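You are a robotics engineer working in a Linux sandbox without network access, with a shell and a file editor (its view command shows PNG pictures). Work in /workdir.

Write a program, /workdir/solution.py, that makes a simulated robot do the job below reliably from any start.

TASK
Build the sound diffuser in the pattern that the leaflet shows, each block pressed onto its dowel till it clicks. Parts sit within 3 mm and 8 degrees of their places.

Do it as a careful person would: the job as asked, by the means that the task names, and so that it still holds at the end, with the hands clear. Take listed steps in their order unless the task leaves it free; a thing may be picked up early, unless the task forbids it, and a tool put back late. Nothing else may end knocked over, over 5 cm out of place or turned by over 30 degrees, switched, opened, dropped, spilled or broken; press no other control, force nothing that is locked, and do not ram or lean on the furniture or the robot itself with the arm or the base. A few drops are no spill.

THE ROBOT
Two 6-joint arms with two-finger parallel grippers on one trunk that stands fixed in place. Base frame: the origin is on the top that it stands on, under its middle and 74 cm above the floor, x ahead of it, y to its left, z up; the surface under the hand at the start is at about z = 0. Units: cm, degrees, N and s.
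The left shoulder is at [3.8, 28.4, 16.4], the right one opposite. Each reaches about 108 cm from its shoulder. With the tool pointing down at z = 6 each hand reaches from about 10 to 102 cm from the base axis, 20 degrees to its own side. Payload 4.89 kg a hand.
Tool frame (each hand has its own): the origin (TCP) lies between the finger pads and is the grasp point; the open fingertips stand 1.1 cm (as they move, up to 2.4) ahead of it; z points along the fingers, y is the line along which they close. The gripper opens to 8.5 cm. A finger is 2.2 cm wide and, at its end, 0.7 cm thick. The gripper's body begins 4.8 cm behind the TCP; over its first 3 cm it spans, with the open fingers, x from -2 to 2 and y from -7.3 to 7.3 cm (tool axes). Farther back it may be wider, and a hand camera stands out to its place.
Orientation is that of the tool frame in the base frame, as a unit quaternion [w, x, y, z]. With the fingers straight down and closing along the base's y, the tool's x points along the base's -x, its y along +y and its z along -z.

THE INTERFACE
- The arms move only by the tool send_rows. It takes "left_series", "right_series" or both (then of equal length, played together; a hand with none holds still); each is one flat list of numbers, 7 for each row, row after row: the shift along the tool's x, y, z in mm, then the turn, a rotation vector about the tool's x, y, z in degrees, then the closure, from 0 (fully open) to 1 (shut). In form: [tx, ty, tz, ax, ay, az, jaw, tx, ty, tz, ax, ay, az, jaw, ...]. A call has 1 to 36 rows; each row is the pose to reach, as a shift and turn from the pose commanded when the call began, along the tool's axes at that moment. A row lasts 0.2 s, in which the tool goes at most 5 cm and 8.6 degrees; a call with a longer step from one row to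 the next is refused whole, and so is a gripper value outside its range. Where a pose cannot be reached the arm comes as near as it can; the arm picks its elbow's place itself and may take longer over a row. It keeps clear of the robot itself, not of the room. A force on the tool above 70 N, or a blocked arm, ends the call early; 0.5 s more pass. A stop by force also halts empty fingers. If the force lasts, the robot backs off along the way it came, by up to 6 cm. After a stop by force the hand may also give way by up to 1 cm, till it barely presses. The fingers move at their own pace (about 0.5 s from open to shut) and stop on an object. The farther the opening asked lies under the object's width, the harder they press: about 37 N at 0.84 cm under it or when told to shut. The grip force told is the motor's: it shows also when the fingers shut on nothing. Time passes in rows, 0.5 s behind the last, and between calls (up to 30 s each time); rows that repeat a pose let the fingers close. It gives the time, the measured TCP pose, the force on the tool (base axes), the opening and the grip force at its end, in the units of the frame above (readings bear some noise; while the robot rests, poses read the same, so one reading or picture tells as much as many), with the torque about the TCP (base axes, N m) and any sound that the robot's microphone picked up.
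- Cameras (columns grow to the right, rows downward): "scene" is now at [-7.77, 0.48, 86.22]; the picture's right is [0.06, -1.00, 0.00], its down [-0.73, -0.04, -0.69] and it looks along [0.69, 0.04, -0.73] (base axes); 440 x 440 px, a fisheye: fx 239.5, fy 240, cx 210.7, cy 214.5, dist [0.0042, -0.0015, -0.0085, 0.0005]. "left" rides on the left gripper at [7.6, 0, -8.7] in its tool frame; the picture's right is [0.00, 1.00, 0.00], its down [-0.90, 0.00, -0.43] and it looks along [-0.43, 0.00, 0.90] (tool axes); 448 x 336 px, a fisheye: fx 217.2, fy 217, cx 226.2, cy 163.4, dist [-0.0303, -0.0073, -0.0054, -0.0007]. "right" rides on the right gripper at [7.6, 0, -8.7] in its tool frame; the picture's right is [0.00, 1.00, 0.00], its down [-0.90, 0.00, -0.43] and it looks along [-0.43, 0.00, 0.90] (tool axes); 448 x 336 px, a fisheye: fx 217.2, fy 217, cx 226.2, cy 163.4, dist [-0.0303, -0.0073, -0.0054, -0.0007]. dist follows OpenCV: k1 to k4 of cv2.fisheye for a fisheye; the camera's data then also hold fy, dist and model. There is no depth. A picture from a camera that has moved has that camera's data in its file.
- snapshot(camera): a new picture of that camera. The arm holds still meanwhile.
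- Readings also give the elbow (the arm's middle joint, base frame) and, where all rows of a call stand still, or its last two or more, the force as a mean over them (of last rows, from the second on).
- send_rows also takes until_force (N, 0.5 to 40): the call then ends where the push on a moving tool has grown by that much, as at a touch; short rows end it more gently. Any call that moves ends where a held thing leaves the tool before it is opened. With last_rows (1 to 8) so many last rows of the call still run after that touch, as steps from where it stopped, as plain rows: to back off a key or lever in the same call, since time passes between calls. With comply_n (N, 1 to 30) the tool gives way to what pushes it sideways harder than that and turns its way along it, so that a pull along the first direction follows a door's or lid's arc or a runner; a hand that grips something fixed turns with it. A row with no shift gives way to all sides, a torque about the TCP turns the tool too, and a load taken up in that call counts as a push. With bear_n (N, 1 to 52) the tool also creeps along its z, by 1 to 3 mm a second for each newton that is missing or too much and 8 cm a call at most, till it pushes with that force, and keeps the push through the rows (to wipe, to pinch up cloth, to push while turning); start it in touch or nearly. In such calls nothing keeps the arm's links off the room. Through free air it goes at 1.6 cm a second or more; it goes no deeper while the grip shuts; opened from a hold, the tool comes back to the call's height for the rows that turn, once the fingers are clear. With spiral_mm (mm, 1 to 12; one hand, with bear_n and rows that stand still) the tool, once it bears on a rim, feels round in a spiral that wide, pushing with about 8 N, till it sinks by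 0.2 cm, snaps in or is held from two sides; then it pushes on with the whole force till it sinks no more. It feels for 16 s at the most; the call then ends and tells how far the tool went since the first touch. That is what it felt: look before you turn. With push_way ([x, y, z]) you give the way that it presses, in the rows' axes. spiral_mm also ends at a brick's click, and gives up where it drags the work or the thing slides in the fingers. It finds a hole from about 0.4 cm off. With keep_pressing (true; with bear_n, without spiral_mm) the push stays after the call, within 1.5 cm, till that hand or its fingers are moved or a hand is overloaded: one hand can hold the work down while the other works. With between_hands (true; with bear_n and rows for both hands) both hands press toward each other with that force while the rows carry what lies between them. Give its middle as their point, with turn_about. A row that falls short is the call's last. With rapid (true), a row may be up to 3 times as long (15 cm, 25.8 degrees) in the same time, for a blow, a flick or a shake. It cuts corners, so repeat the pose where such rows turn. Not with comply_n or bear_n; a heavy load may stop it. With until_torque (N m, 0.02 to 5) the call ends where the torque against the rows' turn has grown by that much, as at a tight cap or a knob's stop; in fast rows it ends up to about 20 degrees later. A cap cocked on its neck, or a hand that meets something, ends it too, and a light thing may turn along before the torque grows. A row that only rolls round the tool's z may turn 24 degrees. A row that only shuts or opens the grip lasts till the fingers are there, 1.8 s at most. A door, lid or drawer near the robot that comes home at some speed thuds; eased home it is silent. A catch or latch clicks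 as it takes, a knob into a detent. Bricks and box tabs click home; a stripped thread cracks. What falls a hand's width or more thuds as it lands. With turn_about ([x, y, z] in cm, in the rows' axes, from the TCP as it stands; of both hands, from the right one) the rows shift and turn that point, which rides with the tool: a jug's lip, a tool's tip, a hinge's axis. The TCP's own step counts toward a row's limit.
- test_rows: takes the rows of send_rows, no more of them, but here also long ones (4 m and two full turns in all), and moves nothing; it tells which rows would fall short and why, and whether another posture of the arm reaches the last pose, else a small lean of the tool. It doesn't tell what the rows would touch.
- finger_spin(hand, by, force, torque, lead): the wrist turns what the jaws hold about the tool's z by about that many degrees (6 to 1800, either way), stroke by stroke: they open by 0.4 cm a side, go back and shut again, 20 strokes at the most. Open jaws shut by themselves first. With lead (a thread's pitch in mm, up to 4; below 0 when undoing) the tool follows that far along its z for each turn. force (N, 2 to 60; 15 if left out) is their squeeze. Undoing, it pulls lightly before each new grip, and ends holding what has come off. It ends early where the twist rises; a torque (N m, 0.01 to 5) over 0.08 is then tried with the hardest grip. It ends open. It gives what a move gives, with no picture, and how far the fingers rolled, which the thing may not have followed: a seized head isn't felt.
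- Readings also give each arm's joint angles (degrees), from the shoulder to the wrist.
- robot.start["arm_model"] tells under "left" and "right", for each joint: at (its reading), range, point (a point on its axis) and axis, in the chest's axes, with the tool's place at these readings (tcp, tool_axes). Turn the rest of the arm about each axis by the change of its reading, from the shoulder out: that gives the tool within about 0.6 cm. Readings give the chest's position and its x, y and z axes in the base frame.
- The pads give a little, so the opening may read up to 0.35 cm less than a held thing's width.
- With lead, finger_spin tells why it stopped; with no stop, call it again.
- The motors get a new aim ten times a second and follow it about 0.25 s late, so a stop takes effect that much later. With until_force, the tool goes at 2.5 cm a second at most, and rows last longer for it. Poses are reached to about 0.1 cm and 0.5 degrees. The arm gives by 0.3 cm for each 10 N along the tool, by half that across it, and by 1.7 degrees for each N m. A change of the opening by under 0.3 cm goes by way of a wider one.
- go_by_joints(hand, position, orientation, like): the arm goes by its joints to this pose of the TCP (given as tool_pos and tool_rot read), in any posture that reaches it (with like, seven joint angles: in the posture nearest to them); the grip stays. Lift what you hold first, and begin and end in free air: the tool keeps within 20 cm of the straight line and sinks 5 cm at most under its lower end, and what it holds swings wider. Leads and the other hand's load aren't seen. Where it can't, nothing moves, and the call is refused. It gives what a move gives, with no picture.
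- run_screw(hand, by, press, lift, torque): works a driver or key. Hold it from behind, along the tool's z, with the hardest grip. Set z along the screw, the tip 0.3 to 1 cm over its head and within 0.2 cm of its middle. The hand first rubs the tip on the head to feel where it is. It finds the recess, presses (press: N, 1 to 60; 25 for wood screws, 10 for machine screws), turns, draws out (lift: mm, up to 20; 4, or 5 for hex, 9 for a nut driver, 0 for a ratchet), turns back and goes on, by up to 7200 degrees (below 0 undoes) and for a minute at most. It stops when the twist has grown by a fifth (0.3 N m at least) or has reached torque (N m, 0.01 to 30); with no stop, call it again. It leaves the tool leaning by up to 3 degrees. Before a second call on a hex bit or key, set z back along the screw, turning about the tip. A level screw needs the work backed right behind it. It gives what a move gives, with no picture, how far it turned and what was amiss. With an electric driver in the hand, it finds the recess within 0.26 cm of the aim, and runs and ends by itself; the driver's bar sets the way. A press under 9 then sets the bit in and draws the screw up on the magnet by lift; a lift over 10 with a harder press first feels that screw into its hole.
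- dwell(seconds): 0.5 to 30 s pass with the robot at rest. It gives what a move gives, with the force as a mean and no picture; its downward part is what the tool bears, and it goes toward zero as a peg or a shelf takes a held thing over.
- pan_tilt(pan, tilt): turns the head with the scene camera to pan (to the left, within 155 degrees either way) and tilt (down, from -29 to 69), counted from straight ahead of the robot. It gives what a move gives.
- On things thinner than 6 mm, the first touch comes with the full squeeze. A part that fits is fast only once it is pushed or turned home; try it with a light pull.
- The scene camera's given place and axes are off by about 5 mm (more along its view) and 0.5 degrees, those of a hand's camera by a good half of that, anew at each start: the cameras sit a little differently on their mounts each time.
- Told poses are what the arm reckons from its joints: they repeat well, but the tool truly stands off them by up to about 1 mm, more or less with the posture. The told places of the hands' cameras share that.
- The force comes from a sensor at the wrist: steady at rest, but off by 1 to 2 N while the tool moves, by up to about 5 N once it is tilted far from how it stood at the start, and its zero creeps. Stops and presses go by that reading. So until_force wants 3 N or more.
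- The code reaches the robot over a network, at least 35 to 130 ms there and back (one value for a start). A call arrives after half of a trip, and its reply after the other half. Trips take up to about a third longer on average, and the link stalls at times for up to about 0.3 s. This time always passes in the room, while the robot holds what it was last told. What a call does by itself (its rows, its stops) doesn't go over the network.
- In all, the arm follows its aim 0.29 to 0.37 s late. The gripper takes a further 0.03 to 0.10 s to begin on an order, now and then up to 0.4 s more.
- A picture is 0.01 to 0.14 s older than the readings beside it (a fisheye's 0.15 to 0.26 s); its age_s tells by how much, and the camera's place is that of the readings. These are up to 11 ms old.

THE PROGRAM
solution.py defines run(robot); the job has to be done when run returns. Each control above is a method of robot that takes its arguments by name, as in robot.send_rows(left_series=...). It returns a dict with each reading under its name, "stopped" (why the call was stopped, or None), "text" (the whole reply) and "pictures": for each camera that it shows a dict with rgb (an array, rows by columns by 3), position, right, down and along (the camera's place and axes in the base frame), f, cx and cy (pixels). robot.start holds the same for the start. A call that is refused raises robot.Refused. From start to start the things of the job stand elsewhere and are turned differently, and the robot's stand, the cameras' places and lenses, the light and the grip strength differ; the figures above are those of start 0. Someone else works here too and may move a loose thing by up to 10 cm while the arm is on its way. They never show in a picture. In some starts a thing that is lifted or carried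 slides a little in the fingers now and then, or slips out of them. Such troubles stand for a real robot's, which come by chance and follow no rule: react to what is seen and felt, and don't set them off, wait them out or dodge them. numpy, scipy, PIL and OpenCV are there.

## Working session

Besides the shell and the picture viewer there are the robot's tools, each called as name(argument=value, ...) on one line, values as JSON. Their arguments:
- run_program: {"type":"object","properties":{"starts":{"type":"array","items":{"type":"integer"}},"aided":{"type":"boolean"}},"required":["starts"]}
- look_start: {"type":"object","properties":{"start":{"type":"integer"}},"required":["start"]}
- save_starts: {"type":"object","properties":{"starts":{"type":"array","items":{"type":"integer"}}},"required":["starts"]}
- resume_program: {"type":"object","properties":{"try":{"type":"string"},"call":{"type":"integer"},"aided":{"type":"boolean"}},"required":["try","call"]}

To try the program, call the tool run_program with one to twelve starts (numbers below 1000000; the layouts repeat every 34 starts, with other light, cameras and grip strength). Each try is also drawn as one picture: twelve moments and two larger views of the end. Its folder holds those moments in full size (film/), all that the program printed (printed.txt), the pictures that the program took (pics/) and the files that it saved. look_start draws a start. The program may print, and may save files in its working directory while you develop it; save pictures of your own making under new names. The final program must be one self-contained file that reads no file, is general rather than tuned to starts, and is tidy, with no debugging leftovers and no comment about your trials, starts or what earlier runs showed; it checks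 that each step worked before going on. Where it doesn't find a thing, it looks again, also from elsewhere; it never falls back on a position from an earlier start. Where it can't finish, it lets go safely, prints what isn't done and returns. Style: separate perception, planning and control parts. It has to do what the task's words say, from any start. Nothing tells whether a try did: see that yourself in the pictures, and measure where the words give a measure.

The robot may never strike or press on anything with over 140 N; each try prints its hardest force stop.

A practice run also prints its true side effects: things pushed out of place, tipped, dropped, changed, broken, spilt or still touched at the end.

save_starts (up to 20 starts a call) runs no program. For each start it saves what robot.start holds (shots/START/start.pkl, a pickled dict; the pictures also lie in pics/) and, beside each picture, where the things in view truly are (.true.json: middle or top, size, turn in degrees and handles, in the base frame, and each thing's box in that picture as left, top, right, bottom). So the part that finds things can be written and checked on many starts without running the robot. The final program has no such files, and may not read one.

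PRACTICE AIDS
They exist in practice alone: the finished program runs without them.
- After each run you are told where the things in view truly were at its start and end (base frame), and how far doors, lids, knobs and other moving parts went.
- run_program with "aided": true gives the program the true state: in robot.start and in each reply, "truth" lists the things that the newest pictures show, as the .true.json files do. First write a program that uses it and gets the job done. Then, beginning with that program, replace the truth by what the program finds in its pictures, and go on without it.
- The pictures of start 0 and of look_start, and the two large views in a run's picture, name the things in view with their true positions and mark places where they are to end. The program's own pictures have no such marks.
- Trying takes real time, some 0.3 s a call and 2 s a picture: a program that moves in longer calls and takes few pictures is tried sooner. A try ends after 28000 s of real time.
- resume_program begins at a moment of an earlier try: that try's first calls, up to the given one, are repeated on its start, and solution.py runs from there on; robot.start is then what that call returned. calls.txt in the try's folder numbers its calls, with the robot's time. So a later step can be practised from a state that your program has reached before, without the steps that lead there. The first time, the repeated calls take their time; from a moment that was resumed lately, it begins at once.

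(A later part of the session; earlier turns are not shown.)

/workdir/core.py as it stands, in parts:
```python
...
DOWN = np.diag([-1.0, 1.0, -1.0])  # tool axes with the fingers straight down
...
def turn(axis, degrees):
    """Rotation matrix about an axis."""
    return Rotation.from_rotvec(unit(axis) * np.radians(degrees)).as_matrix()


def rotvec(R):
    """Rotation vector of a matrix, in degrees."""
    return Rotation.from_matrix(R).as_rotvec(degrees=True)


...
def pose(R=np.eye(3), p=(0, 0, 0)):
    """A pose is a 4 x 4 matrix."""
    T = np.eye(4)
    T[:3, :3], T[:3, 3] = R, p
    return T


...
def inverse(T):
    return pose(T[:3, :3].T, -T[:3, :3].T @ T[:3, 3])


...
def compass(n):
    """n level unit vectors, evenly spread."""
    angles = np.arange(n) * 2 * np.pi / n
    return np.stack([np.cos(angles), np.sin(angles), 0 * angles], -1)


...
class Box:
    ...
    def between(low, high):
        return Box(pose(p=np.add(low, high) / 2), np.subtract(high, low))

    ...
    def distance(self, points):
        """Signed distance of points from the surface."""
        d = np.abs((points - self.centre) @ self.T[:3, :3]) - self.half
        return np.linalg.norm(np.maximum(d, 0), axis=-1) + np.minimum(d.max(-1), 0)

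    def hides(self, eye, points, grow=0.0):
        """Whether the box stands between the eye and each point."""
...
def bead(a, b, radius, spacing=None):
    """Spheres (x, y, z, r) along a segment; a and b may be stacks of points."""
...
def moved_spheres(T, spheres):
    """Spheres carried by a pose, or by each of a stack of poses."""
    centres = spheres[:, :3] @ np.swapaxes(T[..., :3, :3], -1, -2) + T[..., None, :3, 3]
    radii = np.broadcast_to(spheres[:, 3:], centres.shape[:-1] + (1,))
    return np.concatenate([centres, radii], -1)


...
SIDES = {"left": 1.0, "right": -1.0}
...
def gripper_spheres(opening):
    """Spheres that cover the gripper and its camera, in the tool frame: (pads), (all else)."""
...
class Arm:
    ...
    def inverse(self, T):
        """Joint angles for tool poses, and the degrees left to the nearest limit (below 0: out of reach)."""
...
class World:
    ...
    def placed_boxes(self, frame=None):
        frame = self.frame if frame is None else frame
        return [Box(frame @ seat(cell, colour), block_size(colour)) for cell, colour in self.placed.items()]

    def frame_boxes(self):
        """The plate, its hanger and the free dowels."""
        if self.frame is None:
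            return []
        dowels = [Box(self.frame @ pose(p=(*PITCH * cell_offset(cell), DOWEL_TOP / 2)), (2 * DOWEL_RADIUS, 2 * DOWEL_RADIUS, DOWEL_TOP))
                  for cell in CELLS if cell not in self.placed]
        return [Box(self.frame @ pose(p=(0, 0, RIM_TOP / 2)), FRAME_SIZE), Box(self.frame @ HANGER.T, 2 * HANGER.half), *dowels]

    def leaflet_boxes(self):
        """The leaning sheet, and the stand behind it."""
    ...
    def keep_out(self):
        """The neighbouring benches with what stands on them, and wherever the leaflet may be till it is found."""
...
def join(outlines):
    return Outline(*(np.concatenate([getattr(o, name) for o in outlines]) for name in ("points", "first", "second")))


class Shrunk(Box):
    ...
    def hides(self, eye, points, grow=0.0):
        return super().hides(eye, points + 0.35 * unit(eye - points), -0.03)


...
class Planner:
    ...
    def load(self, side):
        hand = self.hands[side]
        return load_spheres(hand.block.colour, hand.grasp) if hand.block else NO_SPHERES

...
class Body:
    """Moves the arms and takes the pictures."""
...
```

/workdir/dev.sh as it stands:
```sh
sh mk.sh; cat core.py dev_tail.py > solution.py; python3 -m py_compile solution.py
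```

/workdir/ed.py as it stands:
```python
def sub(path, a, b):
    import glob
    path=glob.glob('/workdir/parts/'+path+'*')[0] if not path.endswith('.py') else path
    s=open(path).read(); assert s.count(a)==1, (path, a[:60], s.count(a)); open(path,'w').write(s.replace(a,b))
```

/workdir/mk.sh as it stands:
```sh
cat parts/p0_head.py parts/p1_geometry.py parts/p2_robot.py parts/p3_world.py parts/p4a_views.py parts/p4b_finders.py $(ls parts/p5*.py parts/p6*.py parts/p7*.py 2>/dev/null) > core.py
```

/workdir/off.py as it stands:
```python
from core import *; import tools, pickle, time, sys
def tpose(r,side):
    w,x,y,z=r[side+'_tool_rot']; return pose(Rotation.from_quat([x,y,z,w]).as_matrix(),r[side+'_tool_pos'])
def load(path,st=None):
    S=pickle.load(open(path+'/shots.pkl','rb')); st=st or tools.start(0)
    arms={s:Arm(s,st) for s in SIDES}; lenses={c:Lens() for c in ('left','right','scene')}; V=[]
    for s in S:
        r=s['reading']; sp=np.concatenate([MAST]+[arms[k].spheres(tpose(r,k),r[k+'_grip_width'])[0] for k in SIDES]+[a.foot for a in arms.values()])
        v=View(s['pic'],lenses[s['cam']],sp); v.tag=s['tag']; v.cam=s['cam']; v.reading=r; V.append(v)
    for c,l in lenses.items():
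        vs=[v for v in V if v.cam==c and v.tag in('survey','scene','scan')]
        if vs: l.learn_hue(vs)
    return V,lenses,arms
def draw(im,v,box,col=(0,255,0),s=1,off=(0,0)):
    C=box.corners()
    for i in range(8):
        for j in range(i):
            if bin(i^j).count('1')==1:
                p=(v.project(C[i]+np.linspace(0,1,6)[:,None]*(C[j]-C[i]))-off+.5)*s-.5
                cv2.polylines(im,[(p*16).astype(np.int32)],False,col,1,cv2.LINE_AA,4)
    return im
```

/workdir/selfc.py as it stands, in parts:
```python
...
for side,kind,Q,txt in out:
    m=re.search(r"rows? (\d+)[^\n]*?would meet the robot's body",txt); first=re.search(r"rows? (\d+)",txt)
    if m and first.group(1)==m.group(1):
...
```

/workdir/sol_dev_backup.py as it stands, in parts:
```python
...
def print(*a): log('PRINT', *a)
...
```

View /workdir/v/a.png

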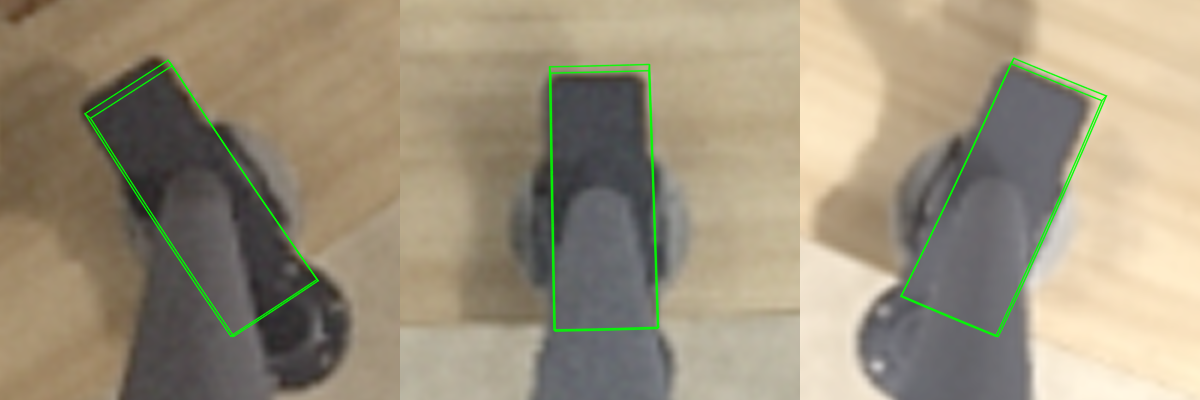

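```bash
cd /workdir; cp solution.py sol_dev_backup.py; cat core.py > solution.py; cat >> solution.py <<'E'

import pickle
def run(robot):
    b = Body(robot); out = []
    for side in SIDES:
        T0 = b.hands[side].T
        for z in (3, 6.5, 9, 11, 13.5, 17):
            for roll in (0, 45, 90, 135, 180, 270):
                for y, lean in ((0, 0), (4.5 * SIDES[side], 0), (0, 15)):
                    R = turn(Y, lean) @ turn(Z, roll) @ DOWN
                    P = [pose(R, (24, y, 25))] + [pose(R, (x, y, z)) for x in np.r_[24, np.arange(18, 4.5, -0.4)]]
                    if b.arms[side].inverse(P[:3])[1].min() < 3: continue
                    rows = []
                    for T in P:
                        s = inverse(T0) @ T; rows += [*(10 * s[:3, 3]), *rotvec(s[:3, :3]), 0.4]
                    try: txt = robot.test_rows(**{side + '_series': [float(v) for v in rows]})['text']
                    except robot.Refused as e: txt = 'REFUSED ' + str(e)
                    out.append((side, z, roll, y, lean, np.array(P), txt))
    pickle.dump(out, open('bound.pkl', 'wb'))
E
```

```text
(no output)
```

run_program(starts=[28], aided=true)

```text
start 28: the program ran to its end; ended at 24 s after 198 calls; force stops 0; side effects: none; picture: runs/019_start28/film.png
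truly, at the start (base frame, cm): diffuser frame middle [17.1, -0.2, 1.6], turned 0.0 degrees; diffuser block middle [43.5, 16.2, 2.1], turned -42.0 degrees; diffuser block middle [48.0, -5.7, 1.5], turned -88.0 degrees; diffuser block middle [39.8, 0.3, 1.5], turned -170.0 degrees; diffuser block middle [38.2, -9.3, 2.8], turned -102.0 degrees; diffuser block middle [59.2, 38.1, 2.3], turned 54.0 degrees; diffuser block middle [53.5, -40.3, 5.1], turned -115.0 degrees; diffuser block middle [19.2, 27.2, 4.4], turned 140.0 degrees; diffuser block middle [40.4, -20.1, 3.9], turned 105.0 degrees; diffuser block middle [25.5, 45.4, 3.9], turned -94.0 degrees; diffuser block middle [22.4, -28.9, 6.4], turned -56.0 degrees; diffuser block middle [46.5, 31.9, 6.4], turned 29.0 degrees; diffuser block middle [38.3, -37.0, 6.4], turned -162.0 degrees; diffuser leaflet middle [66.0, -6.9, 13.3], turned -87.0 degrees; block board middle [38.5, 32.5, 0.6], turned -90.0 degrees; block board middle [37.7, -28.5, 0.6], turned -87.0 degrees
truly, at the end (base frame, cm): diffuser frame middle [17.1, -0.2, 1.6], turned 0.0 degrees; diffuser block middle [43.5, 16.2, 2.1], turned -42.0 degrees; diffuser block middle [48.0, -5.7, 1.5], turned -88.0 degrees; diffuser block middle [39.8, 0.3, 1.5], turned -170.0 degrees; diffuser block middle [38.2, -9.3, 2.8], turned -102.0 degrees; diffuser block middle [59.2, 38.1, 2.3], turned 54.0 degrees; diffuser block middle [53.5, -40.3, 5.1], turned -115.0 degrees; diffuser block middle [19.2, 27.2, 4.4], turned 140.0 degrees; diffuser block middle [40.4, -20.1, 3.9], turned 105.0 degrees; diffuser block middle [25.5, 45.4, 3.9], turned -94.0 degrees; diffuser block middle [22.4, -28.9, 6.4], turned -56.0 degrees; diffuser block middle [46.5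, 31.9, 6.4], turned 29.0 degrees; diffuser block middle [38.3, -37.0, 6.4], turned -162.0 degrees; diffuser leaflet middle [66.0, -6.9, 13.3], turned -87.0 degrees; block board middle [38.5, 32.5, 0.6], turned -90.0 degrees; block board middle [37.7, -28.5, 0.6], turned -87.0 degrees
```

```bash
cd /workdir; ./dev.sh; cat > t12.py <<'E'
from dv import *
import re, collections
out=pickle.load(open('runs/019_start28/bound.pkl','rb')); print(collections.Counter(re.sub(r'[\d.]+','N',o[-1])[:110] for o in out).most_common(4))
PL=Box.between((-6.5,-2.6,9),(7.2,2.6,10.5)); S=np.concatenate(gripper_spheres(5.1))
rows=collections.defaultdict(list)
for side,z,roll,y,lean,P,txt in out:
    m=re.search(r"rows? (\d+)",txt); k=int(m.group(1))-1 if m and 'REFUSED' not in txt else len(P)
    if k<3: continue
    H=moved_spheres(P[k-1],S); pl=(PL.distance(H[:,:3])-H[:,3]).min(); low=H[H[:,2]-H[:,3]<9]; ba=(np.hypot(*low[:,:2].T)-low[:,3]).min() if len(low) else 99
    if side=='right': rows[z].append(f"{roll}/{abs(y):.0f}/{lean}:{P[k-1][0,3]:.1f}({pl:.1f},{min(ba,99):.0f})")
for z in rows: print(z,' '.join(rows[z]))
E
python3 t12.py
```

```text
[('every row is in reach', 55), ('left hand would fall short: row N, N, N, N, N, N, N, N, N, N, N, N, N, N, N, N, N, N, N, N, N, N, N, N, N, N, ', 18), ('right hand would fall short: row N, N, N, N, N, N, N, N, N, N, N, N, N, N, N, N, N, N, N, N, N, N, N, N, N, N,', 18), ("right hand would fall short: row N, N, N, N (row N: the arm would meet the robot's body; short by N cm and N d", 13)]
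3 0/0/0:10.8(0.4,9) 0/4/0:6.4(-1.5,5) 0/0/15:7.2(-0.7,6) 45/0/0:8.8(-1.5,5) 45/4/0:9.6(-1.2,4) 45/0/15:9.2(-0.3,6) 90/0/0:11.2(-1.2,5) 90/4/0:9.6(-0.7,5) 90/0/15:10.8(-1.0,6) 135/0/0:8.8(-1.5,5) 135/4/0:5.6(-1.5,5) 135/0/15:9.2(-0.3,6) 270/0/0:11.2(-1.2,5) 270/4/0:9.6(-0.7,5) 270/0/15:10.8(-1.0,6)
6.5 0/0/0:10.0(0.8,9) 0/4/0:4.8(-1.2,3) 0/0/15:6.4(-0.5,6) 45/0/0:6.4(-0.9,3) 45/4/0:8.4(-1.2,4) 45/0/15:6.4(-1.4,3) 90/0/0:9.6(-1.2,4) 90/4/0:4.8(-0.1,3) 90/0/15:8.8(-1.5,5) 135/0/0:6.4(-0.9,3) 135/4/0:4.8(-0.9,5) 135/0/15:6.4(-1.4,3) 270/0/0:9.6(-1.2,4) 270/4/0:4.8(-0.1,3) 270/0/15:8.8(-1.5,5)
9 0/0/0:9.2(0.7,9) 0/4/0:4.8(-1.1,4) 0/0/15:6.0(0.0,5) 45/0/0:6.4(-1.1,4) 45/4/0:7.6(-1.1,5) 45/0/15:6.4(-1.1,3) 90/0/0:8.8(-1.1,5) 90/4/0:4.8(0.5,4) 90/0/15:8.0(-1.0,4) 135/0/0:6.4(-1.1,4) 135/4/0:4.8(-1.1,6) 135/0/15:6.4(-1.1,3) 270/0/0:8.8(-1.1,5) 270/4/0:4.8(0.5,4) 270/0/15:8.0(-1.0,4)
11 0/0/0:8.8(0.5,8) 0/4/0:4.8(-1.0,4) 0/0/15:5.6(-0.1,6) 45/0/0:4.8(-1.0,2) 45/4/0:6.8(-1.0,5) 45/0/15:4.8(-0.9,6) 90/0/0:8.0(-1.0,5) 90/4/0:4.8(0.8,4) 90/0/15:6.8(-0.8,9) 135/0/0:6.0(-1.0,3) 135/4/0:4.8(-1.0,6) 135/0/15:4.8(-0.9,6) 270/0/0:8.0(-1.0,5) 270/4/0:4.8(0.8,4) 270/0/15:6.8(-0.8,9)
13.5 0/0/0:8.4(1.0,99) 0/4/0:4.8(0.8,99) 0/0/15:4.8(0.8,99) 45/0/0:4.8(0.8,99) 45/4/0:6.4(0.8,99) 45/0/15:4.8(0.2,99) 90/0/0:7.6(0.8,99) 90/4/0:4.8(1.3,99) 90/0/15:6.4(1.3,99) 135/0/0:4.8(0.8,99) 135/4/0:4.8(0.8,99) 135/0/15:4.8(0.2,99) 270/0/0:7.6(0.8,99) 270/4/0:4.8(1.3,99) 270/0/15:6.4(1.3,99)
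17 0/0/0:7.6(4.4,99) 0/4/0:4.8(4.3,99) 0/0/15:4.8(4.2,99) 45/0/0:4.8(4.3,99) 45/4/0:5.6(4.3,99) 45/0/15:4.8(3.7,99) 90/0/0:6.8(4.3,99) 90/4/0:4.8(4.5,99) 90/0/15:5.6(3.7,99) 135/0/0:4.8(4.3,99) 135/4/0:4.8(4.3,99) 135/0/15:4.8(3.7,99) 270/0/0:6.8(4.3,99) 270/4/0:4.8(4.5,99) 270/0/15:5.6(3.7,99)
```

```bash
cd /workdir; cat > e1.py <<'E'
from ed import sub
sub('p2', '''MAST = np.concatenate([bead((0, 0, 1), (0, 0, 6), 5.3), bead((-3, 0, 13), (4, 0, 13), 3.8),
                       bead((0, 0, 18), (-8, 0, 78), 2.2, 3.0)])
''', '''MAST = np.concatenate([np.column_stack([3.1 * compass(8) + 1.5 * Z, np.full(8, 2.1)]), [(0, 0, 5.5, 4.0), (-6.5, 0, 9, 3.5)],
                       bead((0, 0, 12), (-9, 0, 78), 2.2, 3.0)])
BRACKET = Box.between((-6.5, -2.6, 9.0), (7.2, 2.6, 10.5))  # the plate that overhangs the mast's foot
''')
sub('p3', '''        return self.frame_boxes() + self.placed_boxes() + self.leaflet_boxes() + self.boards + self.keep_out()
''', '''        return self.frame_boxes() + self.placed_boxes() + self.leaflet_boxes() + self.boards + self.keep_out() + [BRACKET]
''')
sub('p4a', '''        for box in screens:
            seen &= ~box.hides(self.eye, points, 0.15)
''', '''        for box in [*screens, *[BRACKET] * self._shows_bracket]:
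            seen &= ~box.hides(self.eye, points, 0.15)
''')
E
grep -n "_clear_reach\|def view" -A3 parts/p6* | head -12
```

```text
116:    def view(self, camera, picture):
117-        spheres = [MAST]
118-        for side, arm in self.arms.items():
119-            spheres += [arm.foot, arm.spheres(self.measured(side), self.width(side), bulk=(1, 0, 0, 0))[0]]
```

```bash
cd /workdir && ls && cat e1.py && wc -l parts/* && cat mk.sh dev.sh ed.py
```

```text
__pycache__
an1.py
an2.py
bind.py
core.py
dev.sh
dev_motion.py
dev_tail.py
dv.py
e1.py
ed.py
exp1.py
exp2.py
fuzz.py
fz.pkl
fz1.py
head.py
lg
mk.sh
o1.txt
o2.txt
off.py
parts
pics
runs
selfc.py
shots
sm
sol_dev_backup.py
solution.py
start0
t1.py
t10.py
t11.py
t12.py
t2.py
t3.py
t4.py
t5.py
t6.py
t7.py
t8.py
t9.py
tl
tools.py
tri.py
v
why.py
from ed import sub
sub('p2', '''MAST = np.concatenate([bead((0, 0, 1), (0, 0, 6), 5.3), bead((-3, 0, 13), (4, 0, 13), 3.8),
                       bead((0, 0, 18), (-8, 0, 78), 2.2, 3.0)])
''', '''MAST = np.concatenate([np.column_stack([3.1 * compass(8) + 1.5 * Z, np.full(8, 2.1)]), [(0, 0, 5.5, 4.0), (-6.5, 0, 9, 3.5)],
                       bead((0, 0, 12), (-9, 0, 78), 2.2, 3.0)])
BRACKET = Box.between((-6.5, -2.6, 9.0), (7.2, 2.6, 10.5))  # the plate that overhangs the mast's foot
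''')
sub('p3', '''        return self.frame_boxes() + self.placed_boxes() + self.leaflet_boxes() + self.boards + self.keep_out()
''', '''        return self.frame_boxes() + self.placed_boxes() + self.leaflet_boxes() + self.boards + self.keep_out() + [BRACKET]
''')
sub('p4a', '''        for box in screens:
            seen &= ~box.hides(self.eye, points, 0.15)
''', '''        for box in [*screens, *[BRACKET] * self._shows_bracket]:
            seen &= ~box.hides(self.eye, points, 0.15)
''')
    15 parts/p0_head.py
   151 parts/p1_geometry.py
   144 parts/p2_robot.py
   111 parts/p3_world.py
   316 parts/p4a_views.py
   374 parts/p4b_finders.py
   522 parts/p5_planning.py
   143 parts/p6_control.py
   501 parts/p7_task.py
  2277 total
cat parts/p0_head.py parts/p1_geometry.py parts/p2_robot.py parts/p3_world.py parts/p4a_views.py parts/p4b_finders.py $(ls parts/p5*.py parts/p6*.py parts/p7*.py 2>/dev/null) > core.py
sh mk.sh; cat core.py dev_tail.py > solution.py; python3 -m py_compile solution.py
def sub(path, a, b):
    import glob
    path=glob.glob('/workdir/parts/'+path+'*')[0] if not path.endswith('.py') else path
    s=open(path).read(); assert s.count(a)==1, (path, a[:60], s.count(a)); open(path,'w').write(s.replace(a,b))
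```

```bash
cd /workdir && cat parts/p0_head* parts/p1_geometry* parts/p2_robot* parts/p3_world*
```

```text
"""Builds the sound diffuser: twelve blocks go onto the dowels of the frame, as the leaflet shows.

Parts: geometry, the robot's model, the world model, perception, planning, control, and the job itself.
Units are cm, degrees and N, in the base frame.
"""
import functools
import itertools
from dataclasses import dataclass

import cv2
import numpy as np
from scipy import ndimage
from scipy.optimize import least_squares
from scipy.spatial.transform import Rotation

# ======================================================================================
# Geometry
# ======================================================================================
X, Y, Z = np.eye(3)
DOWN = np.diag([-1.0, 1.0, -1.0])  # tool axes with the fingers straight down


def unit(v):
    v = np.asarray(v, float)
    return v / (np.linalg.norm(v, axis=-1, keepdims=True) + 1e-12)


def turn(axis, degrees):
    """Rotation matrix about an axis."""
    return Rotation.from_rotvec(unit(axis) * np.radians(degrees)).as_matrix()


def rotvec(R):
    """Rotation vector of a matrix, in degrees."""
    return Rotation.from_matrix(R).as_rotvec(degrees=True)


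def wrap(degrees, period=360.0):
    return (degrees + period / 2) % period - period / 2


def heading(v):
    return float(np.degrees(np.arctan2(v[1], v[0])))


def angle_between(a, b):
    return float(np.degrees(np.arccos(np.clip(unit(a) @ unit(b), -1, 1))))


def pose(R=np.eye(3), p=(0, 0, 0)):
    """A pose is a 4 x 4 matrix."""
    T = np.eye(4)
    T[:3, :3], T[:3, 3] = R, p
    return T


def flat_pose(x, y, yaw, z=0.0):
    return pose(turn(Z, yaw), (x, y, z))


def inverse(T):
    return pose(T[:3, :3].T, -T[:3, :3].T @ T[:3, 3])


def shifted(T, by):
    return pose(T[:3, :3], T[:3, 3] + by)


def apply(T, points):
    return np.asarray(points, float) @ T[:3, :3].T + T[:3, 3]


def gap(A, B):
    """Distance (cm) and angle (degrees) between two poses."""
    return np.linalg.norm(A[:3, 3] - B[:3, 3]), np.linalg.norm(rotvec(A[:3, :3].T @ B[:3, :3]))


def blend(A, B, s):
    """The pose a share s of the straight way from A to B."""
    step = Rotation.from_rotvec(s * rotvec(A[:3, :3].T @ B[:3, :3]), degrees=True).as_matrix()
    return pose(A[:3, :3] @ step, A[:3, 3] + s * (B[:3, 3] - A[:3, 3]))


def straight(A, B, cm=1.5, degrees=5.0):
    """Poses on the straight way from A to B, without A."""
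    distance, angle = gap(A, B)
    n = max(1, int(np.ceil(max(distance / cm, angle / degrees))))
    return [blend(A, B, (i + 1) / n) for i in range(n)]


def grid(*axes):
    """All combinations of the given values, one for each row."""
    return np.stack(np.meshgrid(*axes, indexing="ij"), -1).reshape(-1, len(axes)).astype(float)


def compass(n):
    """n level unit vectors, evenly spread."""
    angles = np.arange(n) * 2 * np.pi / n
    return np.stack([np.cos(angles), np.sin(angles), 0 * angles], -1)


def turn_onto(a, b):
    """The least rotation that takes the direction a to b."""
    return turn(np.cross(a, b) + 1e-9 * X, angle_between(a, b))


CORNERS = grid([-1, 1], [-1, 1], [-1, 1])


class Box:
    def __init__(self, T, size):
        self.T, self.half = T, np.asarray(size, float) / 2

    @staticmethod
    def between(low, high):
        return Box(pose(p=np.add(low, high) / 2), np.subtract(high, low))

    @property
    def centre(self):
        return self.T[:3, 3]

    def corners(self):
        return apply(self.T, CORNERS * self.half)

    def distance(self, points):
        """Signed distance of points from the surface."""
        d = np.abs((points - self.centre) @ self.T[:3, :3]) - self.half
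        return np.linalg.norm(np.maximum(d, 0), axis=-1) + np.minimum(d.max(-1), 0)

    def hides(self, eye, points, grow=0.0):
        """Whether the box stands between the eye and each point."""
        R = self.T[:3, :3]
        origin, way = (eye - self.centre) @ R, (points - eye) @ R
        way = np.where(np.abs(way) < 1e-9, 1e-9, way)
        a, b = (-self.half - grow - origin) / way, (self.half + grow - origin) / way
        enter, leave = np.minimum(a, b).max(-1), np.maximum(a, b).min(-1)
        return (enter < leave) & (leave > 0) & (enter < 1)


def bead(a, b, radius, spacing=None):
    """Spheres (x, y, z, r) along a segment; a and b may be stacks of points."""
    a, b = np.asarray(a, float), np.asarray(b, float)
    length = np.linalg.norm(b - a, axis=-1).max()
    s = np.linspace(0, 1, int(np.ceil(length / (spacing or radius) - 1e-6)) + 1)[:, None]
    centres = a[..., None, :] + s * (b - a)[..., None, :]
    return np.concatenate([centres, np.full(centres.shape[:-1] + (1,), radius)], -1)


def grown(spheres, by):
    return spheres + (0, 0, 0, by)


def sphere_gap(a, b):
    """Least gap between two sets of spheres, or between those of two stacks."""
    squares = ((a[..., :3] ** 2).sum(-1)[..., :, None] + (b[..., :3] ** 2).sum(-1)[..., None, :]
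               - 2 * a[..., :3] @ np.swapaxes(b[..., :3], -1, -2))
    return (np.sqrt(np.abs(squares)) - a[..., :, None, 3] - b[..., None, :, 3]).min((-1, -2))


def moved_spheres(T, spheres):
    """Spheres carried by a pose, or by each of a stack of poses."""
    centres = spheres[:, :3] @ np.swapaxes(T[..., :3, :3], -1, -2) + T[..., None, :3, 3]
    radii = np.broadcast_to(spheres[:, 3:], centres.shape[:-1] + (1,))
    return np.concatenate([centres, radii], -1)


# ======================================================================================
# The robot's shape and kinematics
# ======================================================================================
SIDES = {"left": 1.0, "right": -1.0}
CAMERA_AT = np.array([7.6, 0.0, -8.7])  # in the tool frame
FULL_OPENING = 8.5
SHOULDER_RADIUS = 8.65
BULK = (2.2, 3.4, 1.4, 1.0)  # by this much the shoulder, upper arm, forearm and wrist are stouter than they look
FOOT_BULK = 1.9


def tip_lead(opening):
    """How far the fingertips stand ahead of the TCP; the fingers swing on 5.7 cm links."""
    return 1.1 + np.sqrt(5.715 ** 2 - (3.76 - (FULL_OPENING - opening) / 2) ** 2) - 4.3


@functools.lru_cache(maxsize=None)
def gripper_spheres(opening):
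    """Spheres that cover the gripper and its camera, in the tool frame: (pads), (all else)."""
    half, tip = opening / 2, tip_lead(opening)
    crank = (5.5 + 0.1 * opening, -5.7 - 0.3 * opening)
    pads, rest = [], [bead((0, 0, -13.5), (0, 0, -16), 4.0), bead((4.5, 0, -11.5), (6.5, 0, -10.7), 0.9),
                      [(8.15, 0, -9.9, 2.0)]]
    for s in (-1, 1):
        for x in (-0.7, 0, 0.7):
            pads.append(bead((x, s * (half + 0.4), tip - 0.4), (x, s * (half + 0.55), tip - 3.6), 0.42, 0.8))
        for x in (-1, 1):
            rest.append(bead((0.6 * x, s * (half + 1.0), tip - 4.4), (0.6 * x, s * (half + 2.1), tip - 5.0), 0.85, 1.3))
            rest.append(bead((0.6 * x, s * (half + 2.1), tip - 6.2), (0.6 * x, s * crank[0], crank[1]), 0.9, 1.5))
            rest.append(bead((1.3 * x, s * (half + 0.7), tip - 4.7), (1.3 * x, s * 1.3, -7.6), 0.7, 1.5))
        rest.append([(0, s * 1.0, -6.3, 1.5), (0, s * 4.5, -8.2, 1.2)])
        rest.append(bead((s * 1.3, -2.4, -7.3), (s * 1.3, 2.4, -7.3), 1.3, 1.6))
    for radius, z in ((2.1, -9.0), (2.5, -11.0)):
        rest.append(np.column_stack([radius * compass(8) + z * Z, np.full(8, 1.5)]))
    return np.concatenate(pads), np.concatenate(rest)


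MAST = np.concatenate([bead((0, 0, 1), (0, 0, 6), 5.3), bead((-3, 0, 13), (4, 0, 13), 3.8),
                       bead((0, 0, 18), (-8, 0, 78), 2.2, 3.0)])


class Arm:
    """Closed-form kinematics of one arm, with the elbow up and the wrist bent down."""

    def __init__(self, side, start):
        model = start["arm_model"][side]
        point, axis = np.array(model["point"]), np.array(model["axis"])
        self.sign = SIDES[side]
        self.base = point[0] + start["chest position"]
        inward = -self.sign * unit(axis[1])
        self.shoulder_offset = (point[1] - point[0]) @ inward
        self.elbow_offset = (point[3] - point[0]) @ inward
        self.wrist_offset = (point[5] - point[0]) @ inward
        self.upper = np.linalg.norm(np.cross(point[3] - point[1], inward))
        self.fore = np.linalg.norm(point[4] - point[3])
        self.knuckle = abs((point[6] - point[5]) @ unit(axis[5]))
        self.hand = abs((np.array(model["tcp"]) - point[5]) @ unit(axis[6]))
        self.limits = np.delete(np.array(model["range"], float), 2, axis=0)
        self.foot = np.concatenate([bead(self.base - 15 * Z, self.base - 14 * Z, 7.6), bead(self.base - 10 * Z, self.base + 2 * Z, 6.0, 3)])

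    def _axes(self, q):
        """Unit vectors along the links for joint angles q (n x 6, degrees)."""
        q = np.radians(q)
        yaw = -self.sign * q[:, 0]
        out = np.stack([np.cos(yaw), np.sin(yaw), 0 * yaw], -1)
        inward = self.sign * np.cross(out, Z)

        def leaning(a):
            return np.sin(a)[:, None] * out + np.cos(a)[:, None] * Z

        pitch = q[:, 1] + q[:, 2] - q[:, 3] + np.pi / 2
        along = np.sin(q[:, 4:5]) * leaning(pitch + np.pi / 2) + np.cos(q[:, 4:5]) * inward
        return inward, leaning(q[:, 1]), leaning(q[:, 1] + q[:, 2]), leaning(pitch), along

    def forward(self, q):
        """Tool poses (n x 4 x 4) for joint angles (n x 6)."""
        inward, upper, fore, knuckle, along = self._axes(q)
        roll = np.radians(self.sign * q[:, 5:6])
        x = -np.cos(roll) * knuckle + np.sin(roll) * np.cross(along, knuckle)
        T = np.tile(np.eye(4), (len(q), 1, 1))
        T[:, :3, 0], T[:, :3, 1], T[:, :3, 2] = x, np.cross(along, x), along
        T[:, :3, 3] = (self.base + self.wrist_offset * inward + self.upper * upper + self.fore * fore
                       + self.knuckle * knuckle + self.hand * along)
        return T

    def inverse(self, T):
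        """Joint angles for tool poses, and the degrees left to the nearest limit (below 0: out of reach)."""
        T = np.asarray(T).reshape(-1, 4, 4)
        along = T[:, :3, 2]
        wrist = T[:, :3, 3] - self.hand * along - self.base
        radius = np.hypot(wrist[:, 0], wrist[:, 1])
        swing = np.arcsin(np.clip(self.wrist_offset / (radius + 1e-9), -1, 1))
        yaw = np.arctan2(wrist[:, 1], wrist[:, 0]) + self.sign * swing
        out = np.stack([np.cos(yaw), np.sin(yaw), 0 * yaw], -1)
        inward = self.sign * np.cross(out, Z)
        bend = np.arccos(np.clip((along * inward).sum(-1), -1, 1))
        pitch = np.arctan2(-along[:, 2], (along * out).sum(-1))
        knuckle = np.sin(pitch)[:, None] * out + np.cos(pitch)[:, None] * Z
        goal = wrist - self.knuckle * knuckle
        r, h = (goal * out).sum(-1), goal[:, 2]
        cosine = (r * r + h * h - self.upper ** 2 - self.fore ** 2) / (2 * self.upper * self.fore)
        elbow = np.arccos(np.clip(cosine, -1, 1))
        shoulder = np.arctan2(r, h) - np.arctan2(self.fore * np.sin(elbow), self.upper + self.fore * np.cos(elbow))
        x = T[:, :3, 0]
        roll = self.sign * np.arctan2((x * np.cross(along, knuckle)).sum(-1), -(x * knuckle).sum(-1))
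        q = np.degrees(np.stack([-self.sign * yaw, shoulder, elbow, shoulder + elbow - pitch + np.pi / 2, bend, roll], -1))
        spare = np.minimum(q - self.limits[:, 0], self.limits[:, 1] - q).min(-1)
        singular = np.stack([80 - np.degrees(swing), q[:, 2] - 12, 72 - np.abs(q[:, 4] - 90)]).min(0)
        return q, np.minimum(spare, singular)

    def links(self, q, bulk=BULK):
        """Spheres that cover the links: (shoulder), (upper arm), (forearm), (wrist)."""
        inward, upper, fore, knuckle, along = self._axes(q)
        base = np.tile(self.base, (len(q), 1))
        shoulder = base + self.shoulder_offset * inward
        top = shoulder + self.upper * upper
        elbow = base + self.elbow_offset * inward + self.upper * upper
        wrist = elbow + self.fore * fore
        cross = wrist + (self.wrist_offset - self.elbow_offset) * inward
        hub = cross + self.knuckle * knuckle
        groups = ([bead(base + 4 * inward, shoulder + 0.5 * inward, 6.2, 3)],
                  [bead(shoulder + 4 * upper, top, 5.2, 4)],
                  [bead(elbow, wrist, 3.9, 4), bead(elbow + inward, top + 1.5 * inward, 6.2, 4)],
                  [bead(wrist - 2 * inward, cross, 4.3, 3), bead(cross - 2 * knuckle, hub, 4.3, 3),
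                   bead(hub - 2 * along, hub + 8 * along, 4.3, 3)])
        return [grown(np.concatenate(group, 1), by) for group, by in zip(groups, bulk)]

    def shoulder_ball(self, yaws):
        """Where the shoulder's bulk lies for each angle of the first joint; it reaches down to the taller blocks."""
        return self.base + self.shoulder_offset * self._axes(np.pad(yaws[:, None], ((0, 0), (0, 5))))[0]

    def spheres(self, poses, opening, bulk=BULK):
        """Spheres that cover all that moves of the arm, for each of the tool's poses."""
        poses = np.reshape(poses, (-1, 4, 4))
        hand = moved_spheres(poses, np.concatenate(gripper_spheres(round(opening, 1))))
        return np.concatenate(self.links(self.inverse(poses)[0], bulk) + [hand], 1)


@dataclass
class Hand:
    T: np.ndarray  # the commanded pose
    opening: float = FULL_OPENING
    block: object = None  # what it holds
    grasp: np.ndarray = None  # the tool's pose in that block's axes
# ======================================================================================
# The things of the job
# ======================================================================================
WIDTH = 4.5
HEIGHTS = {"cream": 3.0, "orange": 5.5, "blue": 8.0, "black": 10.5}  # in the order of the leaflet's steps
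COLOURS = list(HEIGHTS)
EDGE_INSET = 0.018  # a block's edges show this far inside its nominal size
EACH = 3  # blocks of each colour
CELLS = [(row, column) for row in range(3) for column in range(4)]  # row 0 lies at the hanger
PITCH, PLATE_TOP, RIM_TOP = 4.7, 2.0, 2.3
DOWEL_RADIUS, DOWEL_EDGE, DOWEL_TOP = 0.39, 2.95, 3.2  # a chamfer lies between its edge and its top
FRAME_SIZE = (21.2, 16.5, RIM_TOP)
HANGER = Box(pose(p=(0, 9.8, 1.0)), (4.8, 3.1, 2.0))  # in the frame's own axes
BOARD_SIZE = (31.0, 28.0, 1.1)
SHEET_SIZE, SHEET_SLOPE = (42.0, 31.2), 58.0
CHART_AT, CHART_PITCH = (13.0, 5.9), 2.5  # the view from above, on the sheet
DESK_WIDTH = 117.0


def block_size(colour):
    return WIDTH, WIDTH, HEIGHTS[colour]


def cell_offset(cell):
    """Place of a cell from the middle of the grid, in pitches."""
    return np.array([cell[1] - 1.5, 1.0 - cell[0]])


def seat(cell, colour):
    """Pose of a block that sits home on its dowel, in the frame's own axes."""
    return pose(p=(*PITCH * cell_offset(cell), PLATE_TOP + HEIGHTS[colour] / 2))


class Block(Box):
    """A loose block. Once `ends_known`, its hole lies at its own -z end."""

    def __init__(self, colour, T, support=1.0, views=()):
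        super().__init__(T, block_size(colour))
        self.colour, self.support, self.views = colour, support, list(views)
        self.ends_known = self.ends_sought = self.examined = False
        self.moves = 0  # how often the robot has set it down

    def turn_ends(self):
        self.T = self.T @ pose(turn(X, 180))

    def turns_left(self):
        """Quarter turns that bring the hole down: 0 standing, 1 lying, 2 on its head."""
        return int(np.round(angle_between(self.T[:3, 2], Z) / 90))


class World:
    def __init__(self):
        self.frame = None  # pose of the middle of the dowel grid; +y points to the hanger
        self.sheet = None  # pose of the middle of the leaflet's lower edge; z is the sheet's normal
        self.desk = None  # y of the desk's right and left edges
        self.boards, self.loose = [], []
        self.pattern, self.placed = {}, {}  # cell: colour

    def due(self):
        """The colour of the leaflet's step that is next; None when all are done."""
        return next((colour for colour in COLOURS if list(self.placed.values()).count(colour) < EACH), None)

    def free_cells(self, colour):
        return [cell for cell in CELLS if self.pattern[cell] == colour and cell not in self.placed]

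    def on_desk(self, points, inset):
        right, left = self.desk or (-99, 99)
        return (points[..., 1] > right + inset) & (points[..., 1] < left + 6 - inset)

    def board_edge(self, points):
        """Level distance from the nearest board's edge; below 0 over a board."""
        far = np.full(np.shape(points)[:-1], 99.0)
        return np.min([far] + [Box(board.T, (*BOARD_SIZE[:2], 99)).distance(points) for board in self.boards], axis=0)

    def placed_boxes(self, frame=None):
        frame = self.frame if frame is None else frame
        return [Box(frame @ seat(cell, colour), block_size(colour)) for cell, colour in self.placed.items()]

    def frame_boxes(self):
        """The plate, its hanger and the free dowels."""
        if self.frame is None:
            return []
        dowels = [Box(self.frame @ pose(p=(*PITCH * cell_offset(cell), DOWEL_TOP / 2)), (2 * DOWEL_RADIUS, 2 * DOWEL_RADIUS, DOWEL_TOP))
                  for cell in CELLS if cell not in self.placed]
        return [Box(self.frame @ pose(p=(0, 0, RIM_TOP / 2)), FRAME_SIZE), Box(self.frame @ HANGER.T, 2 * HANGER.half), *dowels]

    def leaflet_boxes(self):
        """The leaning sheet, and the stand behind it."""
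        if self.sheet is None:
            return []
        width, length = SHEET_SIZE
        upright = self.sheet @ pose(turn(X, -SHEET_SLOPE))
        return [Box(self.sheet @ pose(p=(0, length / 2, -0.5)), (width, length, 1.0)),
                Box(upright @ pose(p=(0, 12.5, 4)), (width, 15, 8)), Box(upright @ pose(p=(0, 16.5, 9)), (width, 8, 18))]

    def keep_out(self):
        """The neighbouring benches with what stands on them, and wherever the leaflet may be till it is found."""
        right, left = self.desk or (-50, 42)
        zones = [((-20, -150, 0), (100, right, 12.5)), ((-20, -150, 0), (100, right - 5, 31)), ((2, -150, 0), (23, right - 1, 29.5)),
                 ((-20, left + 8, 0), (100, 150, 7)), ((-20, left + 12, 0), (100, 150, 28))]
        if self.sheet is None:
            zones.append(((44, -45, 0), (100, 45, 27)))
        return [Box.between(*zone) for zone in zones]

    def standing_boxes(self):
        """All but the loose blocks."""
        return self.frame_boxes() + self.placed_boxes() + self.leaflet_boxes() + self.boards + self.keep_out()

    def screens(self, but=None):
        """What may hide something from a camera."""
        return [block for block in self.loose if block is not but] + self.placed_boxes() + self.leaflet_boxes()[:1]
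```

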